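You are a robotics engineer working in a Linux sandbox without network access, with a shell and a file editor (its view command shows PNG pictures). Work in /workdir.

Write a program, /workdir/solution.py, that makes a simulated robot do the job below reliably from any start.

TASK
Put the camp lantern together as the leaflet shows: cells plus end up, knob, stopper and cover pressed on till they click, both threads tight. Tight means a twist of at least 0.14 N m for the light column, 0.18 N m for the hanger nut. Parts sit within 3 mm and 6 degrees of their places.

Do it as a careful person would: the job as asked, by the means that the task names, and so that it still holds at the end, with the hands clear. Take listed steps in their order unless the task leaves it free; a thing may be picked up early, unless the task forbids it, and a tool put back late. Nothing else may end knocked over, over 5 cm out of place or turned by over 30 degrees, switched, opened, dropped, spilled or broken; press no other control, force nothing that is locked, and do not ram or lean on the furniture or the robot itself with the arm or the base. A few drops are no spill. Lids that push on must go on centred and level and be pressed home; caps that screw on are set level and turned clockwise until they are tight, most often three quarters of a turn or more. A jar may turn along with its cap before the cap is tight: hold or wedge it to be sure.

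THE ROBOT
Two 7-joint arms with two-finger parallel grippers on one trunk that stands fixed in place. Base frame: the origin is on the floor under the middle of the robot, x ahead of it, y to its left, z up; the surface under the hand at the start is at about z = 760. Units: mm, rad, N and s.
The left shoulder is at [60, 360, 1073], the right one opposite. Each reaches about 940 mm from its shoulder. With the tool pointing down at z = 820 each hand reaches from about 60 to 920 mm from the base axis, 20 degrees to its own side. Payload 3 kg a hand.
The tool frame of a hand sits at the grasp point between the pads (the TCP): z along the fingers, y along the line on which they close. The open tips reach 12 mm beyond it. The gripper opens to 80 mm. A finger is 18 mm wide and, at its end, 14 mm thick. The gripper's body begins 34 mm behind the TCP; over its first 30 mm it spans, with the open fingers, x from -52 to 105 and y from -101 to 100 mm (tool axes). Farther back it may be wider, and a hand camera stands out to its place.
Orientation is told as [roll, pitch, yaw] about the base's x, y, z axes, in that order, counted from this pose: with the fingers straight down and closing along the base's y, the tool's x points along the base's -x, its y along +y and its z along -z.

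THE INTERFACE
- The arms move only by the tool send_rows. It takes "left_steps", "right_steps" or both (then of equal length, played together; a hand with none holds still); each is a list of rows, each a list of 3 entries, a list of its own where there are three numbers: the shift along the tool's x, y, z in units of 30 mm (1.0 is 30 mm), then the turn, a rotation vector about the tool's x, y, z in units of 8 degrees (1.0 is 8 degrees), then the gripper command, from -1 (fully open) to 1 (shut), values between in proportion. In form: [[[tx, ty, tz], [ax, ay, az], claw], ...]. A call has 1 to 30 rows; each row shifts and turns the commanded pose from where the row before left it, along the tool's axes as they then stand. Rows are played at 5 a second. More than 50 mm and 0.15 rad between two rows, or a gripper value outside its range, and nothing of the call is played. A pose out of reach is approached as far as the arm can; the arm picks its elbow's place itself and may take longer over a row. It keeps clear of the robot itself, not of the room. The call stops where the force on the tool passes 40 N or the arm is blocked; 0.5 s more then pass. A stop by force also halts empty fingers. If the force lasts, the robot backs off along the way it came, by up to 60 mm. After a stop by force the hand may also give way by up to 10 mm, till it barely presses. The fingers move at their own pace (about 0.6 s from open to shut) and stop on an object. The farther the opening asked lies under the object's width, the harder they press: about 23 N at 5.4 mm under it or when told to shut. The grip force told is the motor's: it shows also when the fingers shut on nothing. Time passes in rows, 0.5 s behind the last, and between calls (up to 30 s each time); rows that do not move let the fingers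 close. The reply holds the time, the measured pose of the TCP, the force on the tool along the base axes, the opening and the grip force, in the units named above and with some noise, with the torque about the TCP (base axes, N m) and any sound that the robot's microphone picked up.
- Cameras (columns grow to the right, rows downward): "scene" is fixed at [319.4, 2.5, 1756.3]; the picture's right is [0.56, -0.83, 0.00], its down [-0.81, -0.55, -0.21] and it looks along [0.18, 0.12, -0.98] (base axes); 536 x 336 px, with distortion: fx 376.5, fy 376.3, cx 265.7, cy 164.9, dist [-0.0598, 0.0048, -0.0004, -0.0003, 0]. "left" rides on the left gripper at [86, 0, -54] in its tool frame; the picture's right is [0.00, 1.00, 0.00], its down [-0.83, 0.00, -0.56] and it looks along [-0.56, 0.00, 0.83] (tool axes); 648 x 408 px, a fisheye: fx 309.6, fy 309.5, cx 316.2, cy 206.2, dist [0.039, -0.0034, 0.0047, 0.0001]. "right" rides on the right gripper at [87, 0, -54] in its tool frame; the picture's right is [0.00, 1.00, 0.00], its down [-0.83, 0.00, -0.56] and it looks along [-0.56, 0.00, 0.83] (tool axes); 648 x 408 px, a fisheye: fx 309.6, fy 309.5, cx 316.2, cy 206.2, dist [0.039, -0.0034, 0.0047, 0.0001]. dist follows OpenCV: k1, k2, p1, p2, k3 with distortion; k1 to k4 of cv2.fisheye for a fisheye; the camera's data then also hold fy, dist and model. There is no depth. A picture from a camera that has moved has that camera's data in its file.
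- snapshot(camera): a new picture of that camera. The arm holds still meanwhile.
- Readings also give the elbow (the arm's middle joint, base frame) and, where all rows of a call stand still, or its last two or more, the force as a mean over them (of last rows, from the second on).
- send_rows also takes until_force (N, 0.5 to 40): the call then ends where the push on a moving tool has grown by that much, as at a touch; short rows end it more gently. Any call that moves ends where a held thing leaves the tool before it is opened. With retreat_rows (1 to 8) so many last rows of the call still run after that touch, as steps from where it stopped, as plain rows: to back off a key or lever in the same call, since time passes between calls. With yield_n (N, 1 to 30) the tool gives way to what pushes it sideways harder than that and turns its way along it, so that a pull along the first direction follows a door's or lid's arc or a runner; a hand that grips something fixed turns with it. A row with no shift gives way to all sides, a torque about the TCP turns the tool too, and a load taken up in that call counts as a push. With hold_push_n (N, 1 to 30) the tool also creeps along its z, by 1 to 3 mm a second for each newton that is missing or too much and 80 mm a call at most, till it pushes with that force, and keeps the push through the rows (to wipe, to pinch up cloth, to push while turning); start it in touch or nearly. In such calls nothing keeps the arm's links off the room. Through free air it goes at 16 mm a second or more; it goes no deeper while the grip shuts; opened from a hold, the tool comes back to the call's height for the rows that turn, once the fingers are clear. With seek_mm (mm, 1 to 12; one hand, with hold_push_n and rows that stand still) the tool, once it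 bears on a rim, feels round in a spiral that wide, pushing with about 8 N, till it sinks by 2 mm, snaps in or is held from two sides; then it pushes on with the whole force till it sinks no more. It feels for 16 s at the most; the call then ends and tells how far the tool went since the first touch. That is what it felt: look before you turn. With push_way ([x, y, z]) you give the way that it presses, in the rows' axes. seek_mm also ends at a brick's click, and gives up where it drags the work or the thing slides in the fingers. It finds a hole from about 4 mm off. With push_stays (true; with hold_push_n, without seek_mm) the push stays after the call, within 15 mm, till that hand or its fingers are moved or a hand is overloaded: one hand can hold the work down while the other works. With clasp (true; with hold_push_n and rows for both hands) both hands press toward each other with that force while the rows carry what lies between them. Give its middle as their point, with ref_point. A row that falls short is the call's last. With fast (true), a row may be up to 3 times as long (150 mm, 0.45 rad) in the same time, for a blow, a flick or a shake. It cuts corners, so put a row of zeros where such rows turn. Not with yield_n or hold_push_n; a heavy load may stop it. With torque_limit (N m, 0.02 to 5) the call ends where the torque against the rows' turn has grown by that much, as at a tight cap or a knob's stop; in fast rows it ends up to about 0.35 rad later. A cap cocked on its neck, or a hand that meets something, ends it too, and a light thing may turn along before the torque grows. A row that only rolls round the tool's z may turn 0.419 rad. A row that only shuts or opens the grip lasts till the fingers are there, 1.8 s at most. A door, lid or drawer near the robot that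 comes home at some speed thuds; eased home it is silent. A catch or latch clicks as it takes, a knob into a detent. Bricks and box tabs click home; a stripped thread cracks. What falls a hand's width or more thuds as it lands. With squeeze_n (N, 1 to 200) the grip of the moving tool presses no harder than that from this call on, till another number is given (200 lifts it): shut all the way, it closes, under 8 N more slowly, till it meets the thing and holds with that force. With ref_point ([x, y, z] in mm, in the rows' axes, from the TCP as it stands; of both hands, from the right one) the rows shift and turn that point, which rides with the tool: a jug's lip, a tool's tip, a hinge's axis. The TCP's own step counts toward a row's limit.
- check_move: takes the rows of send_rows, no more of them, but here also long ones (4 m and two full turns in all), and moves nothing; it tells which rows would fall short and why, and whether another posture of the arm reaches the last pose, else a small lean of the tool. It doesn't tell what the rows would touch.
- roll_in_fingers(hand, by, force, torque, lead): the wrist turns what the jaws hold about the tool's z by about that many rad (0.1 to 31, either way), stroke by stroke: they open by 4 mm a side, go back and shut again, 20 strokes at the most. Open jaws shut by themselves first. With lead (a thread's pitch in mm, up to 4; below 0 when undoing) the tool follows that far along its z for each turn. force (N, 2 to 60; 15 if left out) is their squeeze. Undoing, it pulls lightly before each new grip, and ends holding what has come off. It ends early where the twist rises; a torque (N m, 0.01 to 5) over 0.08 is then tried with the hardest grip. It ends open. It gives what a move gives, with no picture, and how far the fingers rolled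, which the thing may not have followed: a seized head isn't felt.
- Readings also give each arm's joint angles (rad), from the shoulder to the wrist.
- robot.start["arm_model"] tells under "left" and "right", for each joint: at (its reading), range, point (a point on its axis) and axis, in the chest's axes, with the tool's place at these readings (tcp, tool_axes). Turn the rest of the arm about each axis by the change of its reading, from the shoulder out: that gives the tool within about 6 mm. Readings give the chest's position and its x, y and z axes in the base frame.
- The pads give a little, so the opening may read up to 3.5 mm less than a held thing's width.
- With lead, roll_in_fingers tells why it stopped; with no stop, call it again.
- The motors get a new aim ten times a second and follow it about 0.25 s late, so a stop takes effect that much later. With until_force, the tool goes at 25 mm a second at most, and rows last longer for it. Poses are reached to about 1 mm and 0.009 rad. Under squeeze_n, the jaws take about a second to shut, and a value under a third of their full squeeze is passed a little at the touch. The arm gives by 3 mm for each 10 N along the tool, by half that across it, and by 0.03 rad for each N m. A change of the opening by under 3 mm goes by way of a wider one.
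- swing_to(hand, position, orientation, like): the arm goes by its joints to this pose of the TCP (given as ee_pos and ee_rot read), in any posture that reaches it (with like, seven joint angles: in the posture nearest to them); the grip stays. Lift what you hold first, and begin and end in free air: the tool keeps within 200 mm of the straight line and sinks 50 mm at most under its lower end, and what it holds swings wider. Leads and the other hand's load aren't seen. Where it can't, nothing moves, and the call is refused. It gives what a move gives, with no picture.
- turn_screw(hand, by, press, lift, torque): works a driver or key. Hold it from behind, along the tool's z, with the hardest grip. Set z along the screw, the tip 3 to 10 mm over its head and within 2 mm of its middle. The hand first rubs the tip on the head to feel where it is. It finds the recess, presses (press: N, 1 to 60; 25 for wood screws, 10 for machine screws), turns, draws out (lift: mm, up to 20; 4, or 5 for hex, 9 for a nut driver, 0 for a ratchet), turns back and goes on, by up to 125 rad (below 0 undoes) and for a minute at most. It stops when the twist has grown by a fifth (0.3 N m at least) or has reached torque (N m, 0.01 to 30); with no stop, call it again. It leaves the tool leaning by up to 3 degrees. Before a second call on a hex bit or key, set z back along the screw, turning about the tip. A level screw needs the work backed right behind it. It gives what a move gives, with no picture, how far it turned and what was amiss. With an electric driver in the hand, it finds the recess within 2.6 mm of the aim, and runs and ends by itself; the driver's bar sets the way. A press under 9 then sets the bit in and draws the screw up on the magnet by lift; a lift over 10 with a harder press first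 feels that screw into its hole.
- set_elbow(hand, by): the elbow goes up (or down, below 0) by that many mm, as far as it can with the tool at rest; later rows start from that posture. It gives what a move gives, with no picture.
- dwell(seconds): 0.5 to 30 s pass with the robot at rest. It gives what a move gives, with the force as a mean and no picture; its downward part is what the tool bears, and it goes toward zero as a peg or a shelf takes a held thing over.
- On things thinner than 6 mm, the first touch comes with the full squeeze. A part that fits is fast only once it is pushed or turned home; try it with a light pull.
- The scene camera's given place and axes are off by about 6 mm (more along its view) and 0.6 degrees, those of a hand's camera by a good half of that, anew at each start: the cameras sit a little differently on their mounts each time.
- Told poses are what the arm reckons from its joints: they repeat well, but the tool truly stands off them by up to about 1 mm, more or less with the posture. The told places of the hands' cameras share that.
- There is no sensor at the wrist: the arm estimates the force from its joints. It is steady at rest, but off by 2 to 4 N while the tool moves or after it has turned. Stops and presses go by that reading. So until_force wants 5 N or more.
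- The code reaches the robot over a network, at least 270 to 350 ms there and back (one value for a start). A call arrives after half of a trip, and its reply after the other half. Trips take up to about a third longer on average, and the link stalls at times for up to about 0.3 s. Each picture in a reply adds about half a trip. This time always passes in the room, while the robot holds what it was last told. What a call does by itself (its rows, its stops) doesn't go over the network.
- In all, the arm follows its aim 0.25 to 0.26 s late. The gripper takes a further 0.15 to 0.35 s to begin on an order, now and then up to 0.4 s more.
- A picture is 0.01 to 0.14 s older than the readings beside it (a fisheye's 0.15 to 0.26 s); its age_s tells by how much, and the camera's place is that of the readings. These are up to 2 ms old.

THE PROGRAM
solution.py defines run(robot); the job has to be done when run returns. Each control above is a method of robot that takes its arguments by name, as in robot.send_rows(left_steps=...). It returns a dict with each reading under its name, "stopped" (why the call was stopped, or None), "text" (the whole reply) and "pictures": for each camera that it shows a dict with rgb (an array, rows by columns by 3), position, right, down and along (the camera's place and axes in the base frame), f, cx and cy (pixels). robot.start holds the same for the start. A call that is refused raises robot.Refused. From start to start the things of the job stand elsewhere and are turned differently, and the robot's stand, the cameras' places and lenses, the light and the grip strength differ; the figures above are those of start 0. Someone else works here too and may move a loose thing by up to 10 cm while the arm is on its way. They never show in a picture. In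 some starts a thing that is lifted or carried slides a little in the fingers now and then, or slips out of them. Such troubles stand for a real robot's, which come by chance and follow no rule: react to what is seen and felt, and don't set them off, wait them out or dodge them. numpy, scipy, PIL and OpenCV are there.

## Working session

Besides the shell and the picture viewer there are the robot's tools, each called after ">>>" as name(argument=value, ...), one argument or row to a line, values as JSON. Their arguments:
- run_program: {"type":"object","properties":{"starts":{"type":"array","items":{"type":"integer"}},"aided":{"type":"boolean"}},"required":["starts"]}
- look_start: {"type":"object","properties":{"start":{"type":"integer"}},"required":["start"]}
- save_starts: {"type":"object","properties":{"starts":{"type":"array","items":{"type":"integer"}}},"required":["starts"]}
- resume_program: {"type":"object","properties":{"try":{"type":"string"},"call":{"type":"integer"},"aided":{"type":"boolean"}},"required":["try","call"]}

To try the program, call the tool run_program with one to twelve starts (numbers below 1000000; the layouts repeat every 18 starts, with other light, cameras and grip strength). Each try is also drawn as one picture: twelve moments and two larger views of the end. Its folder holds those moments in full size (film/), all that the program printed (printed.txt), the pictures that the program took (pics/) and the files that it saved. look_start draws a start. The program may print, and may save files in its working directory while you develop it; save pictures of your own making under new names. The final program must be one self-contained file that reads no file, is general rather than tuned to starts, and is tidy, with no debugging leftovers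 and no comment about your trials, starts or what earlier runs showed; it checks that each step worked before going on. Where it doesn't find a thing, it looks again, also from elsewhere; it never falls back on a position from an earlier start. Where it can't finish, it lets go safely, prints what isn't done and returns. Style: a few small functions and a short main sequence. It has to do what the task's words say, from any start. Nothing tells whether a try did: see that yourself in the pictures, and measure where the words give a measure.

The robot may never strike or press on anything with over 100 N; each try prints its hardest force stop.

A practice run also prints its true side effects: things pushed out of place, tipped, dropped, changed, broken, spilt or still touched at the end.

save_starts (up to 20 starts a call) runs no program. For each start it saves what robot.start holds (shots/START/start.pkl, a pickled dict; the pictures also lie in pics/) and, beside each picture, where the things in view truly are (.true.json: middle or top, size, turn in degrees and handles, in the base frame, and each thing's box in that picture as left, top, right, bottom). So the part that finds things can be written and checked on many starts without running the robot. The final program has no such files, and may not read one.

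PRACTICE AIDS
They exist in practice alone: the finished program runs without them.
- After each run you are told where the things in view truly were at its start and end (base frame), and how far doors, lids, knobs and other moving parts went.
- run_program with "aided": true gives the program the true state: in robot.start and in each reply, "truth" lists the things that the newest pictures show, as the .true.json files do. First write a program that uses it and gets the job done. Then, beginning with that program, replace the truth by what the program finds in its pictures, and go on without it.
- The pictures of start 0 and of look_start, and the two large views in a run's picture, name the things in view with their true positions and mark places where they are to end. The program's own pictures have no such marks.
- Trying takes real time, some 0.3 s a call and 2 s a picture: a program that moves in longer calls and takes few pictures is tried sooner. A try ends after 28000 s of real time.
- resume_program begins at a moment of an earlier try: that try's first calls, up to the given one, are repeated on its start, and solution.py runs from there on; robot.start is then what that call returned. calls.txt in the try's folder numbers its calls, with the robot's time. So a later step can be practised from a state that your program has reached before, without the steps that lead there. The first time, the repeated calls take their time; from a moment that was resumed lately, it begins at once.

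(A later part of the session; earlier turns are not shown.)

>>> run_program(
  starts=[41,42,48,56],
)

```text
start 41: the program ran to its end; ended at 1207 s after 484 calls; force stops 0; side effects: none; picture: runs/047_start41/film.png
truly, at the start (base frame, mm): lantern base middle [787.0, -38.0, 785.0], turned 159.0 degrees; purple cell middle [792.0, 247.0, 799.0], turned -90.0 degrees; purple cell middle [792.0, 209.0, 799.0], turned -90.0 degrees; purple cell middle [792.0, 171.0, 799.0], turned -90.0 degrees; purple cell middle [792.0, 133.0, 799.0], turned -90.0 degrees; frosted globe middle [509.0, -155.0, 801.0], turned 49.0 degrees; guard rod middle [792.0, -133.0, 808.0], turned -90.0 degrees; guard rod middle [792.0, -171.0, 808.0], turned -90.0 degrees; guard rod middle [792.0, -209.0, 808.0], turned -90.0 degrees; guard rod middle [792.0, -247.0, 808.0], turned -90.0 degrees; lantern roof middle [585.0, -289.0, 778.0], turned -15.0 degrees; dimmer knob middle [721.0, -218.0, 774.0], turned -72.0 degrees; port stopper middle [681.0, -135.0, 776.0], turned 98.0 degrees; battery cover middle [620.0, 271.0, 802.0], turned 70.0 degrees; light column middle [578.0, -60.0, 813.0], turned -56.0 degrees; hanger nut middle [707.0, -290.0, 783.0], turned -76.0 degrees
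truly, at the end (base frame, mm): lantern base middle [677.0, -30.0, 785.0], turned -175.0 degrees; purple cell middle [659.0, -69.0, 805.0], turned -53.0 degrees; purple cell middle [701.0, -65.0, 805.0], turned 21.0 degrees; purple cell middle [698.0, -23.0, 805.0], turned -97.0 degrees; purple cell middle [656.0, -27.0, 805.0], turned -58.0 degrees; frosted globe middle [510.0, -155.0, 801.0], turned 49.0 degrees; guard rod middle [794.0, -133.0, 808.0], turned -90.0 degrees; guard rod middle [794.0, -171.0, 808.0], turned -90.0 degrees; guard rod middle [794.0, -209.0, 808.0], turned -90.0 degrees; guard rod middle [794.0, -247.0, 808.0], turned -90.0 degrees; lantern roof middle [587.0, -289.0, 778.0], turned -15.0 degrees; dimmer knob middle [694.0, 19.0, 796.0], turned 40.0 degrees; port stopper middle [650.0, 15.0, 792.0], turned -175.0 degrees; battery cover middle [622.0, 271.0, 802.0], turned 70.0 degrees; light column middle [613.0, -72.0, 795.0], turned 139.0 degrees; hanger nut middle [709.0, -290.0, 783.0], turned -76.0 degrees
Trouble: the lantern is not where it was seen.
Trouble: the cover does not go in.
Trouble: the cover does not go in.
Trouble: the cover does not go in.
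Trouble: the cover does not go in.
Not done: put in the cover, put in the column, put in the globe, put in the rod, put in the rod, put in the rod, put in the rod, put in the roof, put in the nut

start 42: the program ran to its end; ended at 1220 s after 637 calls; force stops 0; side effects: none; picture: runs/047_start42/film.png
truly, at the start (base frame, mm): lantern base middle [681.0, 101.0, 785.0], turned 73.0 degrees; purple cell middle [688.0, 395.0, 799.0], turned -88.0 degrees; purple cell middle [690.0, 357.0, 799.0], turned -88.0 degrees; purple cell middle [691.0, 319.0, 799.0], turned -88.0 degrees; purple cell middle [712.0, 239.0, 799.0], turned -73.0 degrees; frosted globe middle [414.0, 240.0, 802.0], turned 153.0 degrees; guard rod middle [702.0, 15.0, 808.0], turned -88.0 degrees; guard rod middle [703.0, -23.0, 808.0], turned -88.0 degrees; guard rod middle [705.0, -61.0, 808.0], turned -88.0 degrees; guard rod middle [706.0, -99.0, 808.0], turned -88.0 degrees; lantern roof middle [560.0, -129.0, 778.0], turned 125.0 degrees; dimmer knob middle [552.0, 92.0, 774.0], turned -88.0 degrees; port stopper middle [616.0, -20.0, 776.0], turned -137.0 degrees; battery cover middle [519.0, 431.0, 802.0], turned -138.0 degrees; light column middle [415.0, 98.0, 807.0], turned 153.0 degrees; hanger nut middle [446.0, 42.0, 783.0], turned -131.0 degrees
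truly, at the end (base frame, mm): lantern base middle [642.0, 126.0, 785.0], turned 65.0 degrees; frosted globe middle [627.0, 133.0, 891.0], turned -117.0 degrees; guard rod middle [612.0, 177.0, 885.0], turned -51.0 degrees; guard rod middle [583.0, 117.0, 885.0], turned 7.0 degrees; guard rod middle [672.0, 148.0, 885.0], turned -172.0 degrees; guard rod middle [643.0, 89.0, 885.0], turned -68.0 degrees; lantern roof middle [627.0, 133.0, 933.0], turned 153.0 degrees; dimmer knob middle [675.0, 86.0, 796.0], turned 38.0 degrees; port stopper middle [694.0, 125.0, 792.0], turned -116.0 degrees; battery cover middle [627.0, 133.0, 832.0], turned 64.0 degrees; hanger nut middle [627.0, 133.0, 962.0], turned 104.0 degrees
Trouble: the stopper does not click.
Trouble: the cell is not in the fingers.
The lantern is put together.

start 48: the program ran to its end; ended at 668 s after 310 calls; force stops 0; side effects: none; picture: runs/047_start48/film.png
truly, at the start (base frame, mm): lantern base middle [824.0, -59.0, 785.0], turned -5.0 degrees; purple cell middle [759.0, 223.0, 799.0], turned -30.0 degrees; purple cell middle [792.0, 159.0, 799.0], turned -90.0 degrees; purple cell middle [792.0, 121.0, 799.0], turned -90.0 degrees; purple cell middle [792.0, 83.0, 799.0], turned -90.0 degrees; frosted globe middle [538.0, -95.0, 803.0], turned -71.0 degrees; guard rod middle [792.0, -183.0, 808.0], turned -90.0 degrees; guard rod middle [792.0, -221.0, 808.0], turned -90.0 degrees; guard rod middle [792.0, -259.0, 808.0], turned -90.0 degrees; guard rod middle [792.0, -297.0, 808.0], turned -90.0 degrees; lantern roof middle [684.0, -218.0, 778.0], turned -143.0 degrees; dimmer knob middle [546.0, -218.0, 774.0], turned 162.0 degrees; port stopper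 middle [505.0, -34.0, 770.0], turned -147.0 degrees; battery cover middle [560.0, 211.0, 802.0], turned 163.0 degrees; light column middle [506.0, 36.0, 807.0], turned -38.0 degrees; hanger nut middle [698.0, -362.0, 783.0], turned -21.0 degrees
truly, at the end (base frame, mm): lantern base middle [783.0, -63.0, 785.0], turned -16.0 degrees; frosted globe middle [566.0, -327.0, 803.0], turned -71.0 degrees; guard rod middle [792.0, -183.0, 808.0], turned -90.0 degrees; guard rod middle [792.0, -221.0, 808.0], turned -90.0 degrees; guard rod middle [792.0, -259.0, 808.0], turned -90.0 degrees; guard rod middle [792.0, -297.0, 808.0], turned -90.0 degrees; lantern roof middle [684.0, -218.0, 778.0], turned -143.0 degrees; dimmer knob middle [749.0, -102.0, 796.0], turned -168.0 degrees; port stopper middle [791.0, -114.0, 792.0], turned 164.0 degrees; battery cover middle [787.0, -47.0, 832.0], turned 164.0 degrees; light column middle [506.0, 36.0, 807.0], turned -38.0 degrees; hanger nut middle [698.0, -362.0, 783.0], turned -21.0 degrees
Trouble: there is no way to fit the column.
Trouble: there is no way to fit the column.
Trouble: there is no way to fit the column.
Trouble: there is no way to fit the column.
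Not done: put in the column, put in the globe, put in the rod, put in the rod, put in the rod, put in the rod, put in the roof, put in the nut

start 56: the program ran to its end; ended at 1524 s after 665 calls; force stops 0; side effects: none; picture: runs/047_start56/film.png
truly, at the start (base frame, mm): lantern base middle [775.0, -32.0, 785.0], turned 88.0 degrees; purple cell middle [772.0, 234.0, 799.0], turned 72.0 degrees; purple cell middle [792.0, 159.0, 799.0], turned -90.0 degrees; purple cell middle [792.0, 121.0, 799.0], turned -90.0 degrees; purple cell middle [734.0, -133.0, 799.0], turned -5.0 degrees; frosted globe middle [551.0, -45.0, 803.0], turned -4.0 degrees; guard rod middle [792.0, -183.0, 808.0], turned -90.0 degrees; guard rod middle [792.0, -221.0, 808.0], turned -90.0 degrees; guard rod middle [792.0, -259.0, 808.0], turned -90.0 degrees; guard rod middle [792.0, -297.0, 808.0], turned -90.0 degrees; lantern roof middle [675.0, -307.0, 778.0], turned 99.0 degrees; dimmer knob middle [723.0, -216.0, 774.0], turned -46.0 degrees; port stopper middle [543.0, -119.0, 776.0], turned -107.0 degrees; battery cover middle [672.0, 229.0, 802.0], turned 92.0 degrees; light column middle [686.0, 101.0, 813.0], turned 22.0 degrees; hanger nut middle [553.0, -245.0, 783.0], turned 178.0 degrees
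truly, at the end (base frame, mm): lantern base middle [730.0, -51.0, 785.0], turned 80.0 degrees; frosted globe middle [715.0, -48.0, 891.0], turned 1.0 degrees; guard rod middle [741.0, -87.0, 885.0], turned -86.0 degrees; guard rod middle [676.0, -75.0, 885.0], turned -139.0 degrees; guard rod middle [586.0, -278.0, 771.0], turned 160.0 degrees; guard rod middle [687.0, -10.0, 885.0], turned 125.0 degrees; lantern roof middle [675.0, -307.0, 778.0], turned 99.0 degrees; dimmer knob middle [773.0, -80.0, 796.0], turned -82.0 degrees; battery cover middle [714.0, -48.0, 832.0], turned -100.0 degrees; light column middle [714.0, -48.0, 907.0], turned -45.0 degrees; hanger nut middle [553.0, -245.0, 783.0], turned 178.0 degrees
truly, parts that move: calliper slide slides from 0 (shut) to 100 (open) mm: -0 at the start, -0 to -0 on the way, -0 at the end
Trouble: the rod does not go in.
Trouble: there is no way to fit the rod.
Trouble: there is no way to fit the rod.
Trouble: the rod is not in the fingers.
Trouble: the rod is not in the fingers.
Trouble: the rod is not in the fingers.
Trouble: the rod is not in the fingers.
Not done: put in the rod, put in the roof, put in the nut
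```

```bash
cd /workdir; ls runs/047_start41 runs/047_start41/film; ls runs/047_start41/pics | wc -l; head -5 runs/047_start41/calls.txt; cat mont.py
```

```text
runs/047_start41:
calls.txt
film
film.png
pics
printed.txt
solution.py

runs/047_start41/film:
00_0s.png
01_29s.png
02_75s.png
03_154s.png
04_225s.png
05_281s.png
06_351s.png
07_434s.png
08_545s.png
09_789s.png
10_981s.png
11_1207s.png
238
1 3.5 s send_rows
2 6.8 s send_rows
3 7.1 s snapshot
4 10.3 s send_rows
5 10.7 s snapshot
import cv2,numpy as np,sys
def mont(files,out,cols=2,scale=1.0,flip=True,crop=None,gamma=1.0,label=True):
    ims=[]
    for f in files:
        a=cv2.imread(f) if isinstance(f,str) else f
        if flip: a=a[::-1,::-1]
        if crop: a=a[crop[1]:crop[3],crop[0]:crop[2]]
        a=cv2.resize(np.ascontiguousarray(a),None,fx=scale,fy=scale,interpolation=cv2.INTER_CUBIC if scale>=1 else cv2.INTER_AREA)
        if gamma!=1: a=(255*(a/255.)**gamma).astype(np.uint8)
        if label and isinstance(f,str): cv2.putText(a,'/'.join(f.split('/')[-2:])[-28:],(4,14),0,0.45,(0,255,255),1)
        ims.append(a)
    H=max(i.shape[0] for i in ims);W=max(i.shape[1] for i in ims)
    ims=[cv2.copyMakeBorder(i,0,H-i.shape[0],0,W-i.shape[1],0) for i in ims]
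    while len(ims)%cols: ims.append(np.zeros_like(ims[0]))
    cv2.imwrite(out,np.vstack([np.hstack(ims[i:i+cols]) for i in range(0,len(ims),cols)]))
if __name__=='__main__':
    mont(sys.argv[4:],sys.argv[1],int(sys.argv[2]),float(sys.argv[3]))
```

View /workdir/runs/047_start41/film.png

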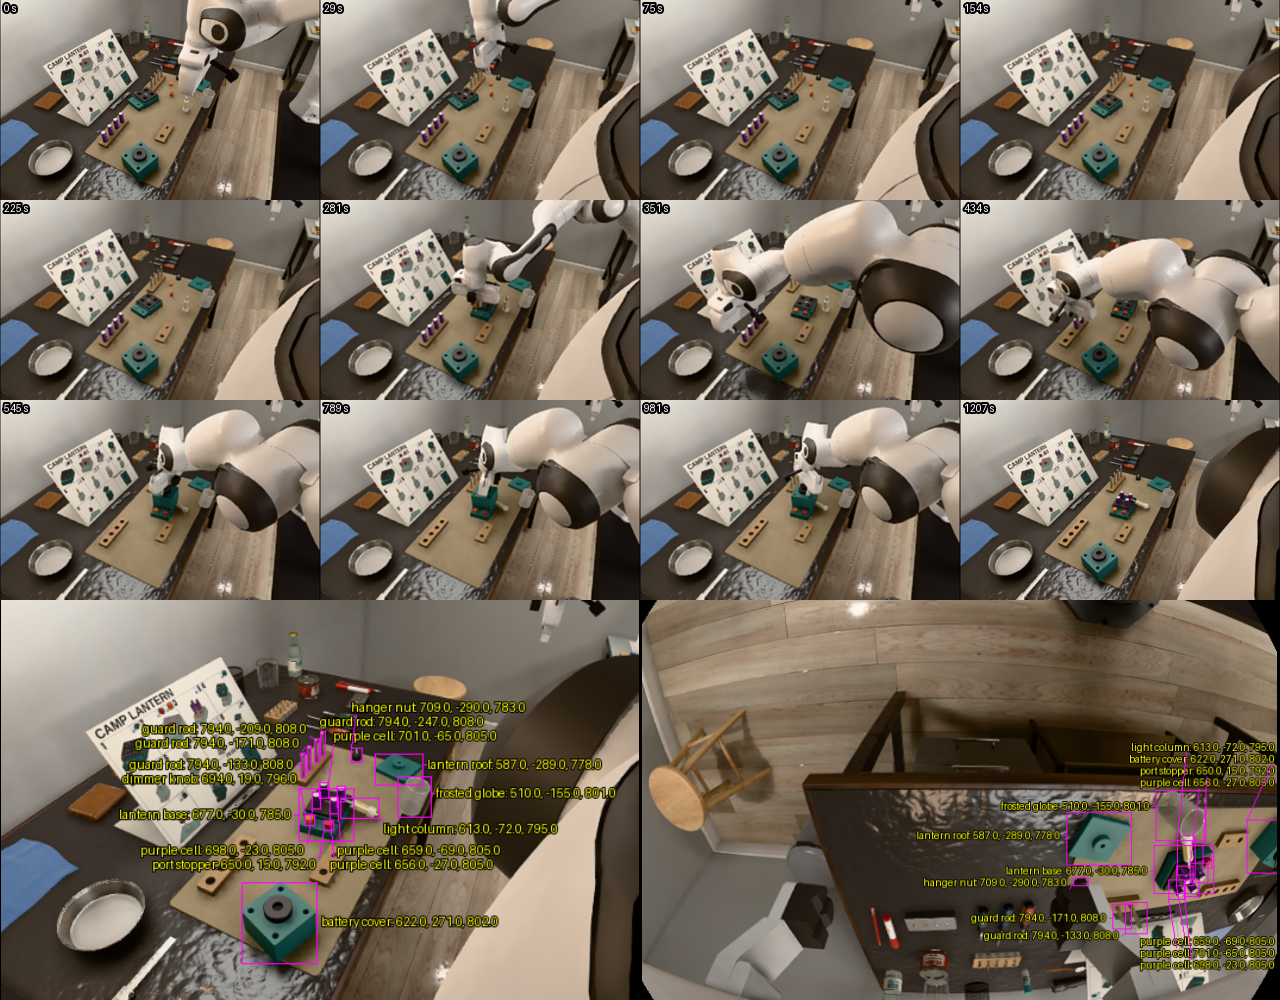

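```bash
cd /workdir && ls runs/047_start41/pics/*.png | xargs -n1 basename | tr '\n' ' '; sed -n 34,56p runs/047_start41/calls.txt | tr '\n' ';'
```

```text
000_left.png 000_right.png 000_scene.png 004_left.png 006_left.png 009_left.png 011_left.png 015_right.png 018_right.png 020_right.png 023_right.png 026_right.png 028_right.png 031_right.png 033_right.png 037_left.png 040_left.png 042_left.png 045_left.png 048_left.png 050_left.png 060_left.png 067_left.png 070_left.png 072_left.png 074_left.png 078_right.png 080_right.png 083_right.png 085_right.png 089_left.png 091_left.png 102_left.png 105_right.png 108_right.png 115_right.png 119_right.png 128_right.png 131_right.png 133_right.png 141_right.png 144_right.png 156_right.png 160_left.png 162_left.png 169_left.png 173_left.png 181_left.png 183_left.png 186_left.png 193_left.png 196_left.png 207_left.png 209_left.png 211_left.png 219_left.png 222_left.png 233_left.png 235_left.png 237_left.png 244_left.png 248_left.png 255_left.png 257_left.png 259_left.png 267_left.png 270_left.png 278_left.png 287_left.png 298_left.png 306_left.png 312_left.png 314_left.png 316_left.png 318_left.png 322_right.png 324_right.png 326_right.png 328_right.png 332_left.png 334_left.png 341_left.png 344_left.png 354_left.png 361_left.png 372_left.png 379_left.png 385_left.png 387_left.png 389_left.png 391_left.png 395_right.png 397_right.png 399_right.png 401_right.png 405_left.png 407_left.png 414_left.png 417_left.png 424_left.png 433_left.png 444_left.png 451_left.png 457_left.png 459_left.png 461_left.png 463_left.png 466_right.png 468_right.png 471_right.png 473_right.png 476_left.png 478_left.png 486_left.png 489_left.png 496_left.png 506_left.png 516_left.png 523_left.png 34 92.5 s send_rows;35 92.9 s snapshot;36 127.7 s send_rows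;37 128.0 s snapshot;38 130.4 s send_rows;39 130.7 s snapshot;40 132.7 s send_rows;41 133.7 s send_rows;42 134.9 s send_rows;43 135.9 s send_rows;44 138.1 s send_rows;45 144.4 s send_rows;46 145.8 s send_rows;47 146.2 s snapshot;48 148.5 s send_rows;49 153.8 s send_rows;50 154.8 s send_rows;51 156.7 s send_rows;52 161.0 s send_rows;53 161.3 s snapshot;54 164.5 s send_rows;55 164.8 s snapshot;56 168.1 s send_rows;
```

```bash
cd /workdir && P=runs/047_start41/pics; python mont.py v/a.png 3 0.8 $P/042_left.png $P/045_left.png $P/048_left.png $P/050_left.png $P/060_left.png $P/072_left.png $P/270_left.png $P/278_left.png $P/287_left.png
```

```text
(no output)
```

View /workdir/v/a.png

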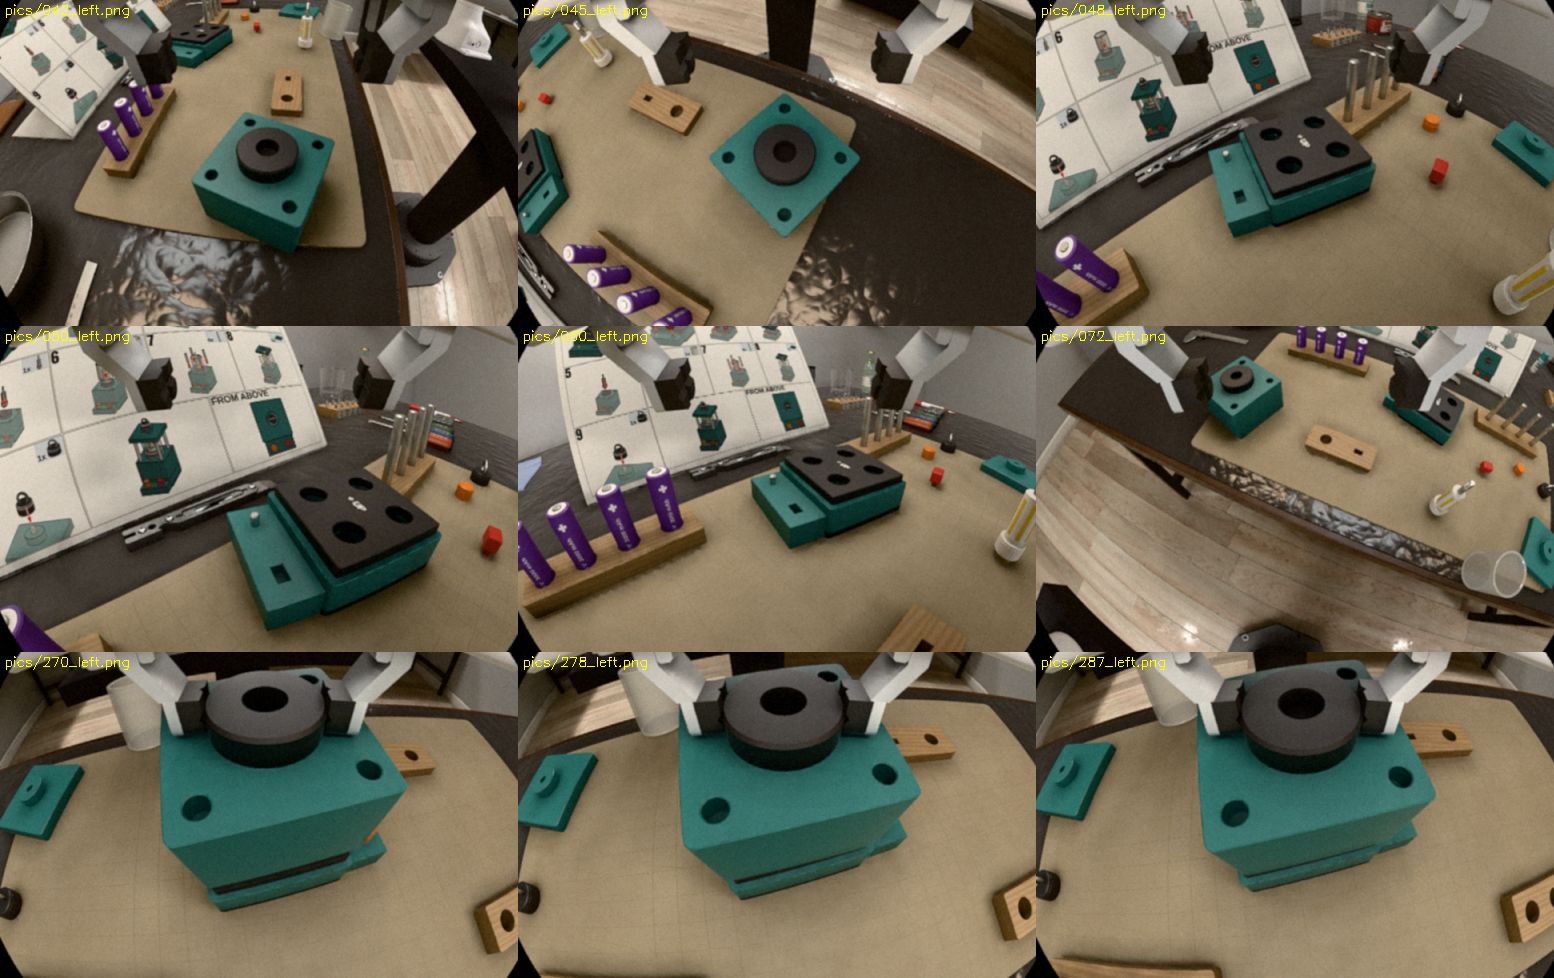

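```bash
cd /workdir && P=runs/047_start41/pics; python mont.py v/a.png 4 0.6 $P/089_left.png $P/091_left.png $P/102_left.png $P/105_right.png $P/108_right.png $P/115_right.png $P/119_right.png $P/128_right.png $P/131_right.png $P/133_right.png $P/141_right.png $P/156_right.png $P/169_left.png $P/181_left.png $P/244_left.png $P/267_left.png
```

```text
(no output)
```

View /workdir/v/a.png

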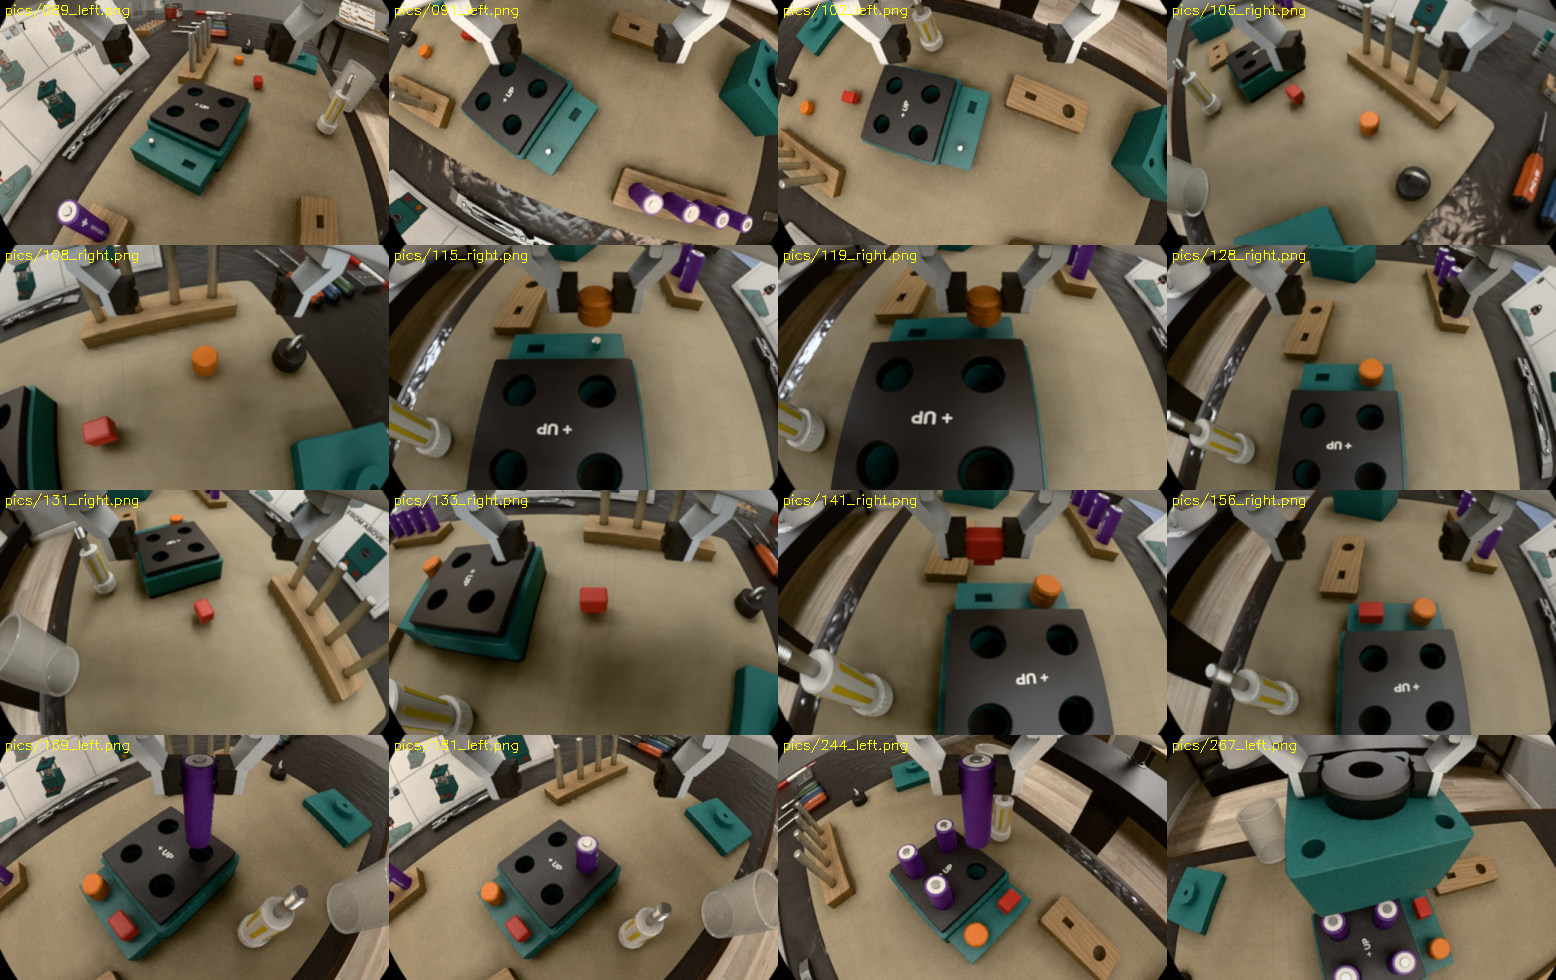

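View /workdir/runs/047_start56/film.png

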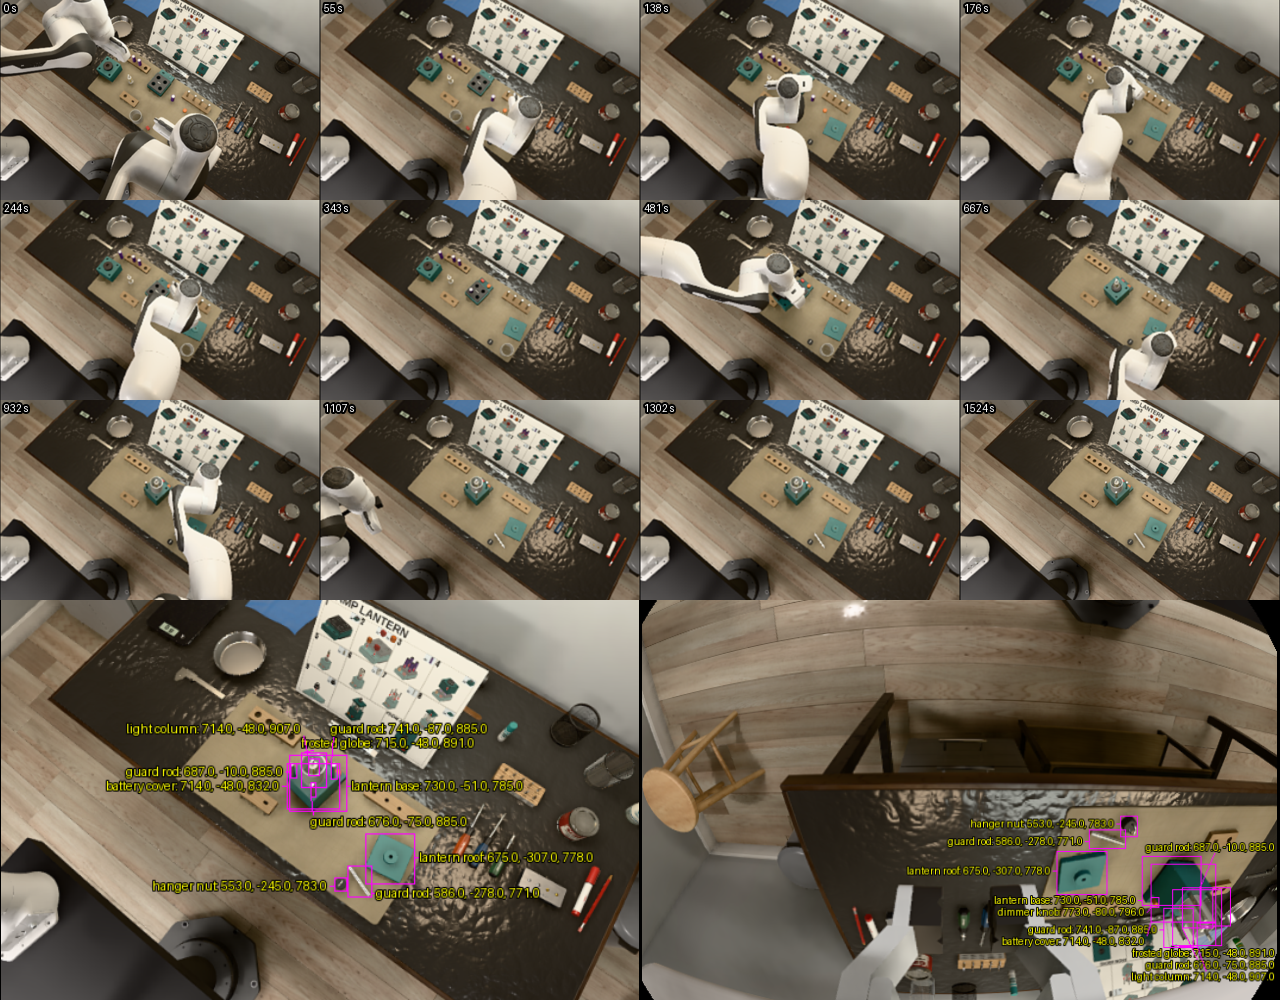

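```bash
cd /workdir && ls runs/047_start56/pics/*.png | xargs -n1 basename | tr '\n' ' ' | sed 's/.png//g'; echo; cat runs/047_start56/printed.txt
```

```text
000_left 000_right 000_scene 004_left 006_left 009_left 011_left 015_right 018_right 020_right 023_right 026_right 028_right 031_right 033_right 037_left 040_left 042_left 045_left 049_right 052_right 062_right 065_right 067_right 075_right 079_right 090_right 092_right 095_right 103_right 111_right 113_right 116_right 124_right 131_right 134_right 136_right 145_right 148_right 162_right 165_right 167_right 175_right 178_right 185_right 189_left 191_left 199_left 202_left 212_left 215_left 217_left 224_left 228_left 238_left 240_left 243_left 250_left 253_left 262_left 264_left 266_left 274_left 277_left 291_left 294_left 296_left 303_left 306_left 317_left 319_left 382_left 385_right 387_right 395_right 398_right 405_right 407_right 409_right 417_right 420_right 427_right 429_right 432_right 439_right 442_right 450_right 459_right 475_right 477_right 479_right 481_right 484_left 486_left 489_left 491_left 494_right 496_right 504_right 507_right 516_right 518_right 521_right 528_right 531_right 537_right 547_right 557_right 563_right 565_right 567_right 569_right 572_left 574_left 577_left 579_left 585_left 587_left 589_left 591_left 595_right 597_right 599_right 601_right 603_right 605_right 607_right 618_right 620_right 622_right 624_right 627_left 629_left 631_left 633_left 637_right 639_right 641_right 651_right 653_right 655_right 657_right 660_left 662_left 664_left 666_left 670_right 672_right 674_right 684_right 686_right 688_right 690_right 693_left 695_left 697_left 699_left 703_right 705_right 707_right 
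Trouble: the rod does not go in.
Trouble: there is no way to fit the rod.
Trouble: there is no way to fit the rod.
Trouble: the rod is not in the fingers.
Trouble: the rod is not in the fingers.
Trouble: the rod is not in the fingers.
Trouble: the rod is not in the fingers.
Not done: put in the rod, put in the roof, put in the nut
```

```bash
cd /workdir && P=runs/047_start56/pics; python mont.py v/a.png 3 0.8 $P/439_right.png $P/442_right.png $P/450_right.png $P/459_right.png $P/475_right.png $P/528_right.png $P/531_right.png $P/537_right.png $P/547_right.png $P/557_right.png $P/607_right.png $P/641_right.png; grep -n "" runs/047_start56/calls.txt | sed -n 415,480p | cut -d: -f2 | awk '{printf "%s:%s:%s ",$1,$2,substr($4,1,2)}'
```

```text
415:812.1:se 416:812.4:sn 417:814.0:se 418:815.0:se 419:816.1:se 420:817.2:se 421:818.7:se 422:820.1:se 423:837.6:se 424:838.9:se 425:839.9:se 426:841.7:se 427:846.0:se 428:847.4:se 429:851.7:se 430:857.1:se 431:857.6:sn 432:861.0:se 433:861.4:sn 434:864.4:se 435:864.8:sn 436:868.0:se 437:868.3:sn 438:872.0:se 439:876.2:se 440:876.6:sn 441:879.9:se 442:880.2:sn 443:883.5:se 444:883.8:sn 445:887.1:se 446:887.4:sn 447:917.7:se 448:922.8:se 449:923.1:sn 450:926.5:se 451:926.9:sn 452:928.7:se 453:929.7:se 454:931.8:se 455:933.6:se 456:935.3:se 457:938.9:se 458:939.3:sn 459:940.7:se 460:946.1:se 461:946.5:sn 462:948.1:se 463:949.5:se 464:951.0:se 465:968.6:se 466:970.4:se 467:971.6:se 468:972.9:se 469:974.9:se 470:975.3:sn 471:978.8:se 472:979.1:sn 473:982.6:se 474:982.9:sn 475:984.8:se 476:985.8:se 477:987.9:se 478:989.7:se 479:991.4:se 480:994.4:se 
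```

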